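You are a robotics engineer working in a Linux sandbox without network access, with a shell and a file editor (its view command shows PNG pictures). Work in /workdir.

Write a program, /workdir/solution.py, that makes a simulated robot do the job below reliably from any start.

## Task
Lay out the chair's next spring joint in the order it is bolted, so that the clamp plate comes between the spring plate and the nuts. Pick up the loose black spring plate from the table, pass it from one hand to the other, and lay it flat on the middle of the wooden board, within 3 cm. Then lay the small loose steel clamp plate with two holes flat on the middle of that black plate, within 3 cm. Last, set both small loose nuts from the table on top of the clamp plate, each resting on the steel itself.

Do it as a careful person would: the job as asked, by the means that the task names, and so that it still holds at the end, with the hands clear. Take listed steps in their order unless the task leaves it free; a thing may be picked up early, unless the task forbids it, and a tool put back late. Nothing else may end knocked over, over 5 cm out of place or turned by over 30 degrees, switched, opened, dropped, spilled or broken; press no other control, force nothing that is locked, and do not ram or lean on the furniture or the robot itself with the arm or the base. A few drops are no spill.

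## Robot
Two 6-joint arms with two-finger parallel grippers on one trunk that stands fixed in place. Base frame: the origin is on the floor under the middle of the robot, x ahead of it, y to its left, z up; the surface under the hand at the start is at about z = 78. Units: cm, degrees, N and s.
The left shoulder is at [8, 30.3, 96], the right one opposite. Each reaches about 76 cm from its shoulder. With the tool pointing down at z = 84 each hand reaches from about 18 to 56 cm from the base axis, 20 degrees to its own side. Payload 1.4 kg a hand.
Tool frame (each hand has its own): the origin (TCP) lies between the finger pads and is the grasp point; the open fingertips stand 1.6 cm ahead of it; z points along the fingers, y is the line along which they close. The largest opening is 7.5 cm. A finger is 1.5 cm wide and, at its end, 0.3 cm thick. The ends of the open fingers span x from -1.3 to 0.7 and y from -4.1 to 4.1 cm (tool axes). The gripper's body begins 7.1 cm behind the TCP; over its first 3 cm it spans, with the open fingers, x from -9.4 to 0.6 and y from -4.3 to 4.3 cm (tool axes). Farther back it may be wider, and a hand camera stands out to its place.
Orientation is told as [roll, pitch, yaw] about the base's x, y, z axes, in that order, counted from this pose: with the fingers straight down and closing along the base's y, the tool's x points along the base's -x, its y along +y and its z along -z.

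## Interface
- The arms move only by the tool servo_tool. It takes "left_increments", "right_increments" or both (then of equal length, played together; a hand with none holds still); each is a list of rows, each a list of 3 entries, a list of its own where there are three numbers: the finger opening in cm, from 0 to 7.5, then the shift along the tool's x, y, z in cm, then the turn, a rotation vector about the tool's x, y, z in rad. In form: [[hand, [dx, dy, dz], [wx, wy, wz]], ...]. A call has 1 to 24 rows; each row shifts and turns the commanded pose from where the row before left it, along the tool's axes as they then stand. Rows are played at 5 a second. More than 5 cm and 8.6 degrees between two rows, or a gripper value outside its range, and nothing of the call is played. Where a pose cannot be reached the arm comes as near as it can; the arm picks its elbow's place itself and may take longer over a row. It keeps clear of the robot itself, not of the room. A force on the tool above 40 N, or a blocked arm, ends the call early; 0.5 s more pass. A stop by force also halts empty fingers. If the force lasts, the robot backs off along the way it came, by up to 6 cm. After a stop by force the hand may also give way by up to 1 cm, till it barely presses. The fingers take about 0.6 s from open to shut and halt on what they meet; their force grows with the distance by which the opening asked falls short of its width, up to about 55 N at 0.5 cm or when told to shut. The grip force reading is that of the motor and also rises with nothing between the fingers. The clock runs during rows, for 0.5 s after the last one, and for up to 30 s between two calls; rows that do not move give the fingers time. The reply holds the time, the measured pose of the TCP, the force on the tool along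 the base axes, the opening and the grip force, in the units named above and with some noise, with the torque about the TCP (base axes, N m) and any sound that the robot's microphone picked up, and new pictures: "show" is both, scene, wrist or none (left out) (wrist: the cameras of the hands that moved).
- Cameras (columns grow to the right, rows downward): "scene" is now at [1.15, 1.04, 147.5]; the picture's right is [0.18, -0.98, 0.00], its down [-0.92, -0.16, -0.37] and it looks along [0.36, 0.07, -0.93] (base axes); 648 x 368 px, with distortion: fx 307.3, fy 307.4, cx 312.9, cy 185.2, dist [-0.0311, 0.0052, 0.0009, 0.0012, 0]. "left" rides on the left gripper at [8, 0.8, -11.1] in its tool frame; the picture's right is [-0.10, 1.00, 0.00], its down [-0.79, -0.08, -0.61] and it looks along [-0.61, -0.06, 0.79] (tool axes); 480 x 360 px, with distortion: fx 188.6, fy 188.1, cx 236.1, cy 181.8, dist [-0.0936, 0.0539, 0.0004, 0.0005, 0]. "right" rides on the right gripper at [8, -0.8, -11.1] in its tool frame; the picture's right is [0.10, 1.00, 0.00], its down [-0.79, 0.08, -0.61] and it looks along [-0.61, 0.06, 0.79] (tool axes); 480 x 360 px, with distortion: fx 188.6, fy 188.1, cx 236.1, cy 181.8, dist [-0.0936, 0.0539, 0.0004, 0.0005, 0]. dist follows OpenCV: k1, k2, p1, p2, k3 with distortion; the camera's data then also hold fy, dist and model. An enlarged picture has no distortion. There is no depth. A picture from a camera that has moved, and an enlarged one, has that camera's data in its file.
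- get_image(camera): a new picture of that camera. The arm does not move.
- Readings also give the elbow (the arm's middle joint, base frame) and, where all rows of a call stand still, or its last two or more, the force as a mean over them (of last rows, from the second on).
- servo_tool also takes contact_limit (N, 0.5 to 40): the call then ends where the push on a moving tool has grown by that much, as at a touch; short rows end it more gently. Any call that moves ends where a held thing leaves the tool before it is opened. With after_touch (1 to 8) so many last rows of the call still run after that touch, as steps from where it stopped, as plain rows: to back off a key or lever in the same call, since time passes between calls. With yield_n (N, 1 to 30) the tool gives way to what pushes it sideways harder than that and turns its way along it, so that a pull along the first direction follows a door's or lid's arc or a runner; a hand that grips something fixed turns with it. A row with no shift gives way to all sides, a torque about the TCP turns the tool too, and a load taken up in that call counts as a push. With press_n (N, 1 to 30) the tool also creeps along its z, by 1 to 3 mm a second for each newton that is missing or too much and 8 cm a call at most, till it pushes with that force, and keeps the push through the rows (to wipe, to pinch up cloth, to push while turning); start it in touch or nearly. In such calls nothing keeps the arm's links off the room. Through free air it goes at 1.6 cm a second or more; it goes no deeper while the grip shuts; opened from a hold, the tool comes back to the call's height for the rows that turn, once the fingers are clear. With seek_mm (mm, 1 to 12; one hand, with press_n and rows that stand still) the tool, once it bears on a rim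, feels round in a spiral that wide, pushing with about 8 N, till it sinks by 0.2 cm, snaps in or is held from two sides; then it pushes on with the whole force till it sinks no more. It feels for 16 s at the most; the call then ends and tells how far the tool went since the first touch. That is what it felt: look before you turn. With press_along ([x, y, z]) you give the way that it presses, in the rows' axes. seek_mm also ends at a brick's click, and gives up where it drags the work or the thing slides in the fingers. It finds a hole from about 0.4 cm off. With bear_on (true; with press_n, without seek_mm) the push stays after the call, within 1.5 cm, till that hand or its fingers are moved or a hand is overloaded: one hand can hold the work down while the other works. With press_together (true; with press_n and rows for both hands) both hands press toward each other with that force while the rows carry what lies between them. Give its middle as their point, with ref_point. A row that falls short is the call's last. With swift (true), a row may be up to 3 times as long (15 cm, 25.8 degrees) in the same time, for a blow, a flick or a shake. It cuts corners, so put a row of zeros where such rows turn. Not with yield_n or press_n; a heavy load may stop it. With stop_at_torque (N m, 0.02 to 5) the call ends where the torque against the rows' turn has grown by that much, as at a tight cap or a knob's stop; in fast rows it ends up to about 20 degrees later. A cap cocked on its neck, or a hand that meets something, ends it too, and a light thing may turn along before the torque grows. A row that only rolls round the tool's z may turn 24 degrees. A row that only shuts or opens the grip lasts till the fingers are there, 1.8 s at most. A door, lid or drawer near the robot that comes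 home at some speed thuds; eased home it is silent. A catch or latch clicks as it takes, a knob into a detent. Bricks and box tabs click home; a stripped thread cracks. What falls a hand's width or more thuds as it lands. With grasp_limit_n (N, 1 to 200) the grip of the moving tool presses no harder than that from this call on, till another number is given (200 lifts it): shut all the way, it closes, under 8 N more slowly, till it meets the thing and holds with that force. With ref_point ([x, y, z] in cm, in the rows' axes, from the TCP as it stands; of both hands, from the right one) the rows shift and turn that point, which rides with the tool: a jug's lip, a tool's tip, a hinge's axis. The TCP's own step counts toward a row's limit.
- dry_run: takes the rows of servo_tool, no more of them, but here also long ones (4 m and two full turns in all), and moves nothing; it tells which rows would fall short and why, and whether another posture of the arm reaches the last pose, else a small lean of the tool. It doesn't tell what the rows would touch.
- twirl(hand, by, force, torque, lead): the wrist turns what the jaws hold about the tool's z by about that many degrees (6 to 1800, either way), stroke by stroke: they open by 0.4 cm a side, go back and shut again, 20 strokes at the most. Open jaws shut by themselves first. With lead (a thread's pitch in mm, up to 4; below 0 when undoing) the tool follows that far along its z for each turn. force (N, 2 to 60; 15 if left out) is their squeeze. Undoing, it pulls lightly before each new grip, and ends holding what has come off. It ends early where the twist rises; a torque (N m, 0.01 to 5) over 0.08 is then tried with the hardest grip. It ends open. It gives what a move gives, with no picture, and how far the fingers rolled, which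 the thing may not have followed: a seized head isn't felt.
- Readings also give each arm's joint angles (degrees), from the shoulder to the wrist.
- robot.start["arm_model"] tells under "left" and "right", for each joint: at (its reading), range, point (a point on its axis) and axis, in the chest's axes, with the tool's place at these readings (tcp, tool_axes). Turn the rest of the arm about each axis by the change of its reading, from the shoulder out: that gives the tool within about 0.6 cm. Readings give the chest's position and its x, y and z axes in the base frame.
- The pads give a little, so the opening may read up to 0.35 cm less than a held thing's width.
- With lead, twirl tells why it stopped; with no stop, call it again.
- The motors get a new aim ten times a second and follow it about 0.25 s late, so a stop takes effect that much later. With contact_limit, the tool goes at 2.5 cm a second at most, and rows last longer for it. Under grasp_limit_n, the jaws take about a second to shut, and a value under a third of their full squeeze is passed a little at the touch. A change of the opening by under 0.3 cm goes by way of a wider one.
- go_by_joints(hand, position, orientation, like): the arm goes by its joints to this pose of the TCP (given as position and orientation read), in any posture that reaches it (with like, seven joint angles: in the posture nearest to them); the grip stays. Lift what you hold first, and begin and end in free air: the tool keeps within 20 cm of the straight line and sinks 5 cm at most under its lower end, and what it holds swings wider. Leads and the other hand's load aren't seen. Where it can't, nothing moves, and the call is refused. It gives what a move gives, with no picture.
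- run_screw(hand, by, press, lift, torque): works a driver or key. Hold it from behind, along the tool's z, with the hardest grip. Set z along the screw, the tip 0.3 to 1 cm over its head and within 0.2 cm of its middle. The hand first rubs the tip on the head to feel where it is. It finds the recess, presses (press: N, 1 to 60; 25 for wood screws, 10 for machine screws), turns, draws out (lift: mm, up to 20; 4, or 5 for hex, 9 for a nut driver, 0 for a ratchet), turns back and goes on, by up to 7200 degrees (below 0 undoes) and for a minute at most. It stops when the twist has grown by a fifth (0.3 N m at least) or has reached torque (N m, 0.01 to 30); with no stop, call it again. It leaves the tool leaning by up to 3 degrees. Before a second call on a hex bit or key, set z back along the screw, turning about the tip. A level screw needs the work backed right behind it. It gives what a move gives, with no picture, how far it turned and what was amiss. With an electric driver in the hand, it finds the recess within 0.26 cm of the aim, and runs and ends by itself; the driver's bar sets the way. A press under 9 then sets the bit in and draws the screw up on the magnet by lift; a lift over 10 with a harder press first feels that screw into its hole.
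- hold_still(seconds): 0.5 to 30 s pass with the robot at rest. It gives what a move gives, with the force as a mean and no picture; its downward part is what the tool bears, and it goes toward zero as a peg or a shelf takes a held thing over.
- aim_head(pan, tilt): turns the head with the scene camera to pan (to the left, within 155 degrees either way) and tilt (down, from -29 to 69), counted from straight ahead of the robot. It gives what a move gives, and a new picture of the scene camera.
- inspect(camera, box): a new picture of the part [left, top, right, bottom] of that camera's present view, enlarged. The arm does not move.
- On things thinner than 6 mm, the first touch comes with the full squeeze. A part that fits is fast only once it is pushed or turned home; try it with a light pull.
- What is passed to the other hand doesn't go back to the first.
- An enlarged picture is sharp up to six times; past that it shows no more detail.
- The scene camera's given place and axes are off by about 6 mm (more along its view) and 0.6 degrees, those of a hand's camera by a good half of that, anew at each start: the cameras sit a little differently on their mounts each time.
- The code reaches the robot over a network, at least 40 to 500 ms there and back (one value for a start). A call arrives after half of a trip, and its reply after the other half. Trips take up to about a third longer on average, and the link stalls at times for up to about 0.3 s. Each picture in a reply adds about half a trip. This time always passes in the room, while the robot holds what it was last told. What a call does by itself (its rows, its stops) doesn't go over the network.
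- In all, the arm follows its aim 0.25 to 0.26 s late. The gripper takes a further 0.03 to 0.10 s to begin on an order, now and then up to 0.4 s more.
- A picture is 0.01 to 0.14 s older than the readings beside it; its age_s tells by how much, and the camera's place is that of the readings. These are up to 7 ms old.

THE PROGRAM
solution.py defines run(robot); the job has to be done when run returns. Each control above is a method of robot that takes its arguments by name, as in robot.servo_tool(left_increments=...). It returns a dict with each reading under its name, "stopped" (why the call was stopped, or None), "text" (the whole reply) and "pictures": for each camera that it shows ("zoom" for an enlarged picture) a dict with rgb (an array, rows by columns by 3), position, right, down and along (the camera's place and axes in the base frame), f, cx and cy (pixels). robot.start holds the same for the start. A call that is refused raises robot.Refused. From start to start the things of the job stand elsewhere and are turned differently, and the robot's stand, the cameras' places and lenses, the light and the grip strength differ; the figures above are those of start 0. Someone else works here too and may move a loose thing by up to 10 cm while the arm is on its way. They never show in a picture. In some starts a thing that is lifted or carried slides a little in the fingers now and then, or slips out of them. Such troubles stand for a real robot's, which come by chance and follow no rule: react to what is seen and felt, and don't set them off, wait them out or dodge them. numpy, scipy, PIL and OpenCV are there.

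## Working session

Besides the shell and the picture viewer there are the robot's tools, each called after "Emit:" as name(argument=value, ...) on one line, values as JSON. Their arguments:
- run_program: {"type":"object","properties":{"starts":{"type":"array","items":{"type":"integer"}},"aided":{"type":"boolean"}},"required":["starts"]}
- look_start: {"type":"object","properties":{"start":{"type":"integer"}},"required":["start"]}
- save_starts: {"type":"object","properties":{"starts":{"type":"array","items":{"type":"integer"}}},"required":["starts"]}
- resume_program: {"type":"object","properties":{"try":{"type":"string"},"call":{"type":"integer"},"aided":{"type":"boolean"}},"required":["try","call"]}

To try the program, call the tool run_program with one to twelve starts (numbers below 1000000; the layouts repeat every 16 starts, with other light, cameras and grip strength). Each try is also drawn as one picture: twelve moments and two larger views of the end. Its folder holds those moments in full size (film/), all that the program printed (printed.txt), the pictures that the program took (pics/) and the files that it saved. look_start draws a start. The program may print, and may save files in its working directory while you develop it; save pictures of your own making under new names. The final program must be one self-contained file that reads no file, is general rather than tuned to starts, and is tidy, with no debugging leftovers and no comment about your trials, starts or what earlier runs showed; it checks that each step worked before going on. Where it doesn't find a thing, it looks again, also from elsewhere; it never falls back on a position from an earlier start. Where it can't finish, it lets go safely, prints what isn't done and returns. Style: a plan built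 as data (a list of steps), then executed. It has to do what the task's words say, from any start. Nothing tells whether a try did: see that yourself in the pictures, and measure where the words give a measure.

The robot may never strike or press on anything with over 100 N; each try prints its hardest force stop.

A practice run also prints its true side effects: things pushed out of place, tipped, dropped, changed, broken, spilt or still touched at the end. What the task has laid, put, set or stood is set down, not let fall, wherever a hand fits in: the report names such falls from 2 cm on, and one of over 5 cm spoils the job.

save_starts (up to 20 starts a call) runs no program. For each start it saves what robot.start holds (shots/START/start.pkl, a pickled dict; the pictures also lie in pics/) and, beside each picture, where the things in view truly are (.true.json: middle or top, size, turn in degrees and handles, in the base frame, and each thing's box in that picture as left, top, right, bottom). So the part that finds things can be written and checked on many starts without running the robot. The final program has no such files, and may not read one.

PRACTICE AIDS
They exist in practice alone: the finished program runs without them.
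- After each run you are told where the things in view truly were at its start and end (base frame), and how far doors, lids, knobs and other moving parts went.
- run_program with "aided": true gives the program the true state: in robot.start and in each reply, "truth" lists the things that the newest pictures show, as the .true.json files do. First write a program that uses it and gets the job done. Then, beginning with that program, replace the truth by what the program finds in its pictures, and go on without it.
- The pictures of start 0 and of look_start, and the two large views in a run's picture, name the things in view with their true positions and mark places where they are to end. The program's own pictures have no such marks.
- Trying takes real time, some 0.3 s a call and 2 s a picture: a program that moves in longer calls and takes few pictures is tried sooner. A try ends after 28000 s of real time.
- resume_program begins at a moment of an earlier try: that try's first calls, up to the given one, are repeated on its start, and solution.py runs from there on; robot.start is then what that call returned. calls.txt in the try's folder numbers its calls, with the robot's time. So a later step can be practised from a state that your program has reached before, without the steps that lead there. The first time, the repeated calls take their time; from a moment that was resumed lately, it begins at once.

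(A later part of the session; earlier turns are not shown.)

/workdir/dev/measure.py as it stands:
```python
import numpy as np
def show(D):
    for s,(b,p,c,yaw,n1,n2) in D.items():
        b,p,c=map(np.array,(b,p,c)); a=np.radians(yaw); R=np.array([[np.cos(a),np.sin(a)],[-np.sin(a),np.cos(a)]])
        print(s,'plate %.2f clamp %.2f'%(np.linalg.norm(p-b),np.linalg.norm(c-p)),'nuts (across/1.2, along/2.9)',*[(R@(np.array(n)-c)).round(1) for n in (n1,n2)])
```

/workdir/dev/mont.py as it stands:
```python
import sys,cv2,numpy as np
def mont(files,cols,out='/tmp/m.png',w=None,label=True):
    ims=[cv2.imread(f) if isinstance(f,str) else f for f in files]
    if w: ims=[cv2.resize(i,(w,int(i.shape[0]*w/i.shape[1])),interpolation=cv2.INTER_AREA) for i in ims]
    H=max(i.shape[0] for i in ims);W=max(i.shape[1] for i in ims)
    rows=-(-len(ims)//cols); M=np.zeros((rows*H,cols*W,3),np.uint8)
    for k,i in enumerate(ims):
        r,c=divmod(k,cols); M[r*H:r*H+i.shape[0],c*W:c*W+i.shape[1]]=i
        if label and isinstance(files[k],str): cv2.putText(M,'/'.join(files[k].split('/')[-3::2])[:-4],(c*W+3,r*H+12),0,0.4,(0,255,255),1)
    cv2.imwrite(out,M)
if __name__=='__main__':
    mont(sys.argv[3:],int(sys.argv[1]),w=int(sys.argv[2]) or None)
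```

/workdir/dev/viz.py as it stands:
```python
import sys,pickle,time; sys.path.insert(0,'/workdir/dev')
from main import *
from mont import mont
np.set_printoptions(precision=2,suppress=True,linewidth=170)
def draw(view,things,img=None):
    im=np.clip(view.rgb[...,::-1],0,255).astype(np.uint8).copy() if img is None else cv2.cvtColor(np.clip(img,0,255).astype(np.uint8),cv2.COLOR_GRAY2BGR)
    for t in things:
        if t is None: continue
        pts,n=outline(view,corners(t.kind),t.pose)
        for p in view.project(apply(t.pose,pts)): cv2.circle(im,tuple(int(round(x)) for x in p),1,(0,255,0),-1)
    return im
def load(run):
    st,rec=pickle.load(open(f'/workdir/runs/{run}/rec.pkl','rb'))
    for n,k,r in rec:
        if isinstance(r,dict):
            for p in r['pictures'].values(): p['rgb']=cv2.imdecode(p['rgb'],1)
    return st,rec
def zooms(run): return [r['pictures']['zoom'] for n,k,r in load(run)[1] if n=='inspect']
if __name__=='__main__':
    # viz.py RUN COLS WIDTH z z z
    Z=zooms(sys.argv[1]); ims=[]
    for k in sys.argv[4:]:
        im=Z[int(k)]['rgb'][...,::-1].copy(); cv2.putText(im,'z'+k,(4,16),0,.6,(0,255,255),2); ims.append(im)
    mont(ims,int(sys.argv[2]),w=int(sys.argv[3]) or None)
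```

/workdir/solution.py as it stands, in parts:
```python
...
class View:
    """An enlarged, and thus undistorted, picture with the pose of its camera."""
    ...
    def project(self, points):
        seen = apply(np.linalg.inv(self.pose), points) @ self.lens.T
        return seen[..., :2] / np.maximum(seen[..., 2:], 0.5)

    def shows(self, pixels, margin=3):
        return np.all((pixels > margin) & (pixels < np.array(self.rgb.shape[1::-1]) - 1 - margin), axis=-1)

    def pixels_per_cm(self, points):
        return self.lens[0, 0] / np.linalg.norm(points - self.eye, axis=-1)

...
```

```bash
cd /workdir && cmp solution.py runs/026_start16803/solution.py && echo "solution.py is the tested file"; grep -nE 'open\(|imread|imwrite|pickle|truth' solution.py; python - <<'E'
import sys,glob,json; sys.path.insert(0,'dev')
from measure import show
from viz import *
D={16803:((45,4),(45.2,3.5),(45.1,3.4),44,(44.2,3.9),(45.6,2.6)),
27206:((40,4),(40.3,3.7),(40.3,3.6),29,(39.6,4.5),(40.8,2.5)),
38408:((40,4),(40.2,3.8),(40.1,3.7),29,(39.6,4.8),(40.4,3.1)),
49612:((50,4),(49.9,3.9),(49.8,3.7),45,(48.9,4.5),(50.6,2.9)),
160811:((45,4),(45.3,4.5),(45.3,4.1),44,(44.3,4.9),(45.9,3.3)),
272013:((45,-1),(45.2,-1),(45.3,-1.2),31,(45,-.9),(46.1,-2.8)),
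383207:((50,-1),(50.1,-1),(50.1,-1.1),28,(49.4,-.1),(50.5,-1.9)),
494405:((45,9),(44.9,9.1),(44.9,8.8),46,(43.8,9.6),(45.5,8.2)),
605610:((45,-1),(45.2,-1),(45.4,-1.3),29,(44.9,-.4),(45.7,-2.2)),
716802:((50,4),(50.2,3.7),(50.3,3.4),44,(49.5,4.2),(50.9,2.7)),
828014:((40,-1),(40,-.9),(39.8,-1.1),30,(40.4,-2.1),(39.3,0)),
939201:((40.1,4),(40.2,4.2),(40.2,3.9),29,(39.3,4.9),(40.5,3))}
show(D); ims=[]
for s,d in D.items():
    for f in sorted(glob.glob(f'runs/026_start{s}/pics/*_zoom.png'))[::-1]:
        p=json.load(open(f[:-3]+'json')); im=cv2.imread(f); p['rgb']=im; v=View(p); c=np.r_[d[1],80.6]; px=v.project(c)
        if v.shows(px,60):
            k=v.pixels_per_cm(c); im=cv2.resize(cv2.getRectSubPix(im,(int(18*k),int(12*k)),tuple(px)),(330,220)); cv2.putText(im,str(s),(4,16),0,.5,(255,255,255),1); ims.append(im); break
mont(ims,4)
E
```

```text
solution.py is the tested file
16803 plate 0.54 clamp 0.14 nuts (across/1.2, along/2.9) [-0.3  1. ] [-0.2 -0.9]
27206 plate 0.42 clamp 0.10 nuts (across/1.2, along/2.9) [-0.2  1.1] [-0.1 -1.2]
38408 plate 0.28 clamp 0.14 nuts (across/1.2, along/2.9) [0.1 1.2] [-0.  -0.7]
49612 plate 0.14 clamp 0.22 nuts (across/1.2, along/2.9) [-0.1  1.2] [ 0.  -1.1]
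160811 plate 0.58 clamp 0.40 nuts (across/1.2, along/2.9) [-0.2  1.3] [-0.1 -1. ]
272013 plate 0.20 clamp 0.22 nuts (across/1.2, along/2.9) [-0.1  0.4] [-0.1 -1.8]
383207 plate 0.10 clamp 0.10 nuts (across/1.2, along/2.9) [-0.1  1.2] [-0.  -0.9]
494405 plate 0.14 clamp 0.30 nuts (across/1.2, along/2.9) [-0.2  1.3] [-0.  -0.8]
605610 plate 0.20 clamp 0.36 nuts (across/1.2, along/2.9) [-0.  1.] [-0.2 -0.9]
716802 plate 0.36 clamp 0.32 nuts (across/1.2, along/2.9) [-0.   1.1] [-0.1 -0.9]
828014 plate 0.10 clamp 0.28 nuts (across/1.2, along/2.9) [ 0.  -1.2] [0.1 1.2]
939201 plate 0.22 clamp 0.30 nuts (across/1.2, along/2.9) [-0.3  1.3] [-0.2 -0.9]
```

View /tmp/m.png

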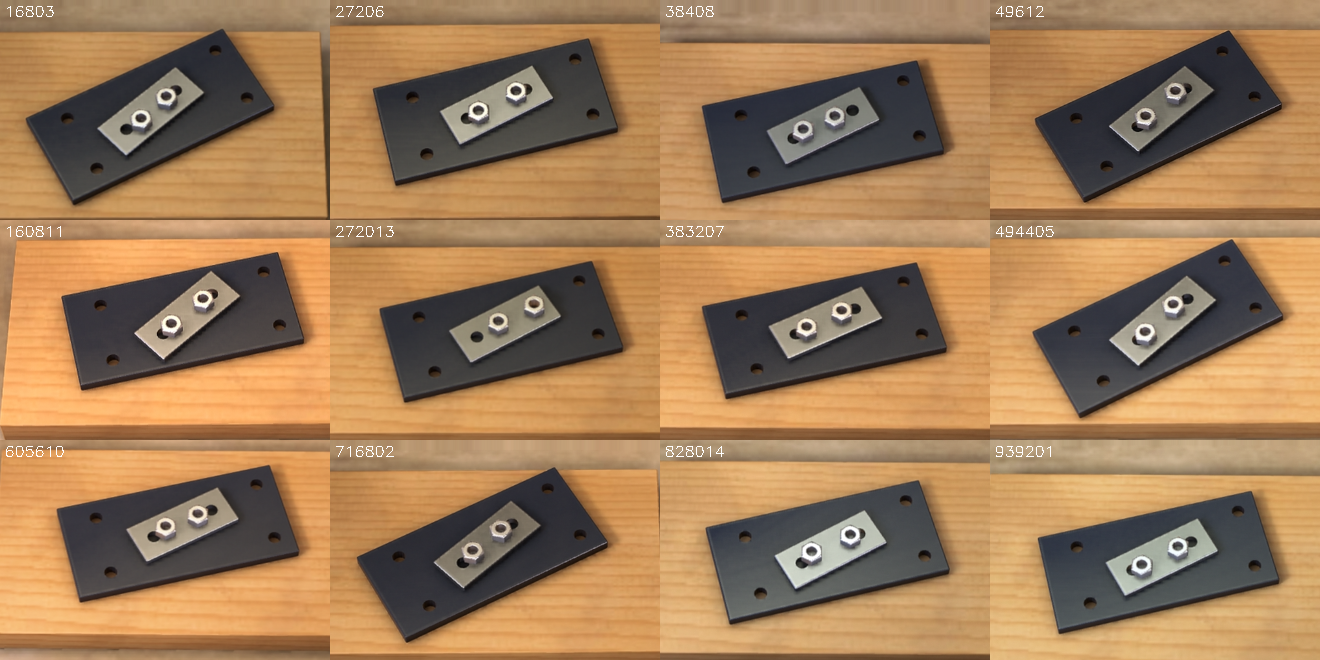

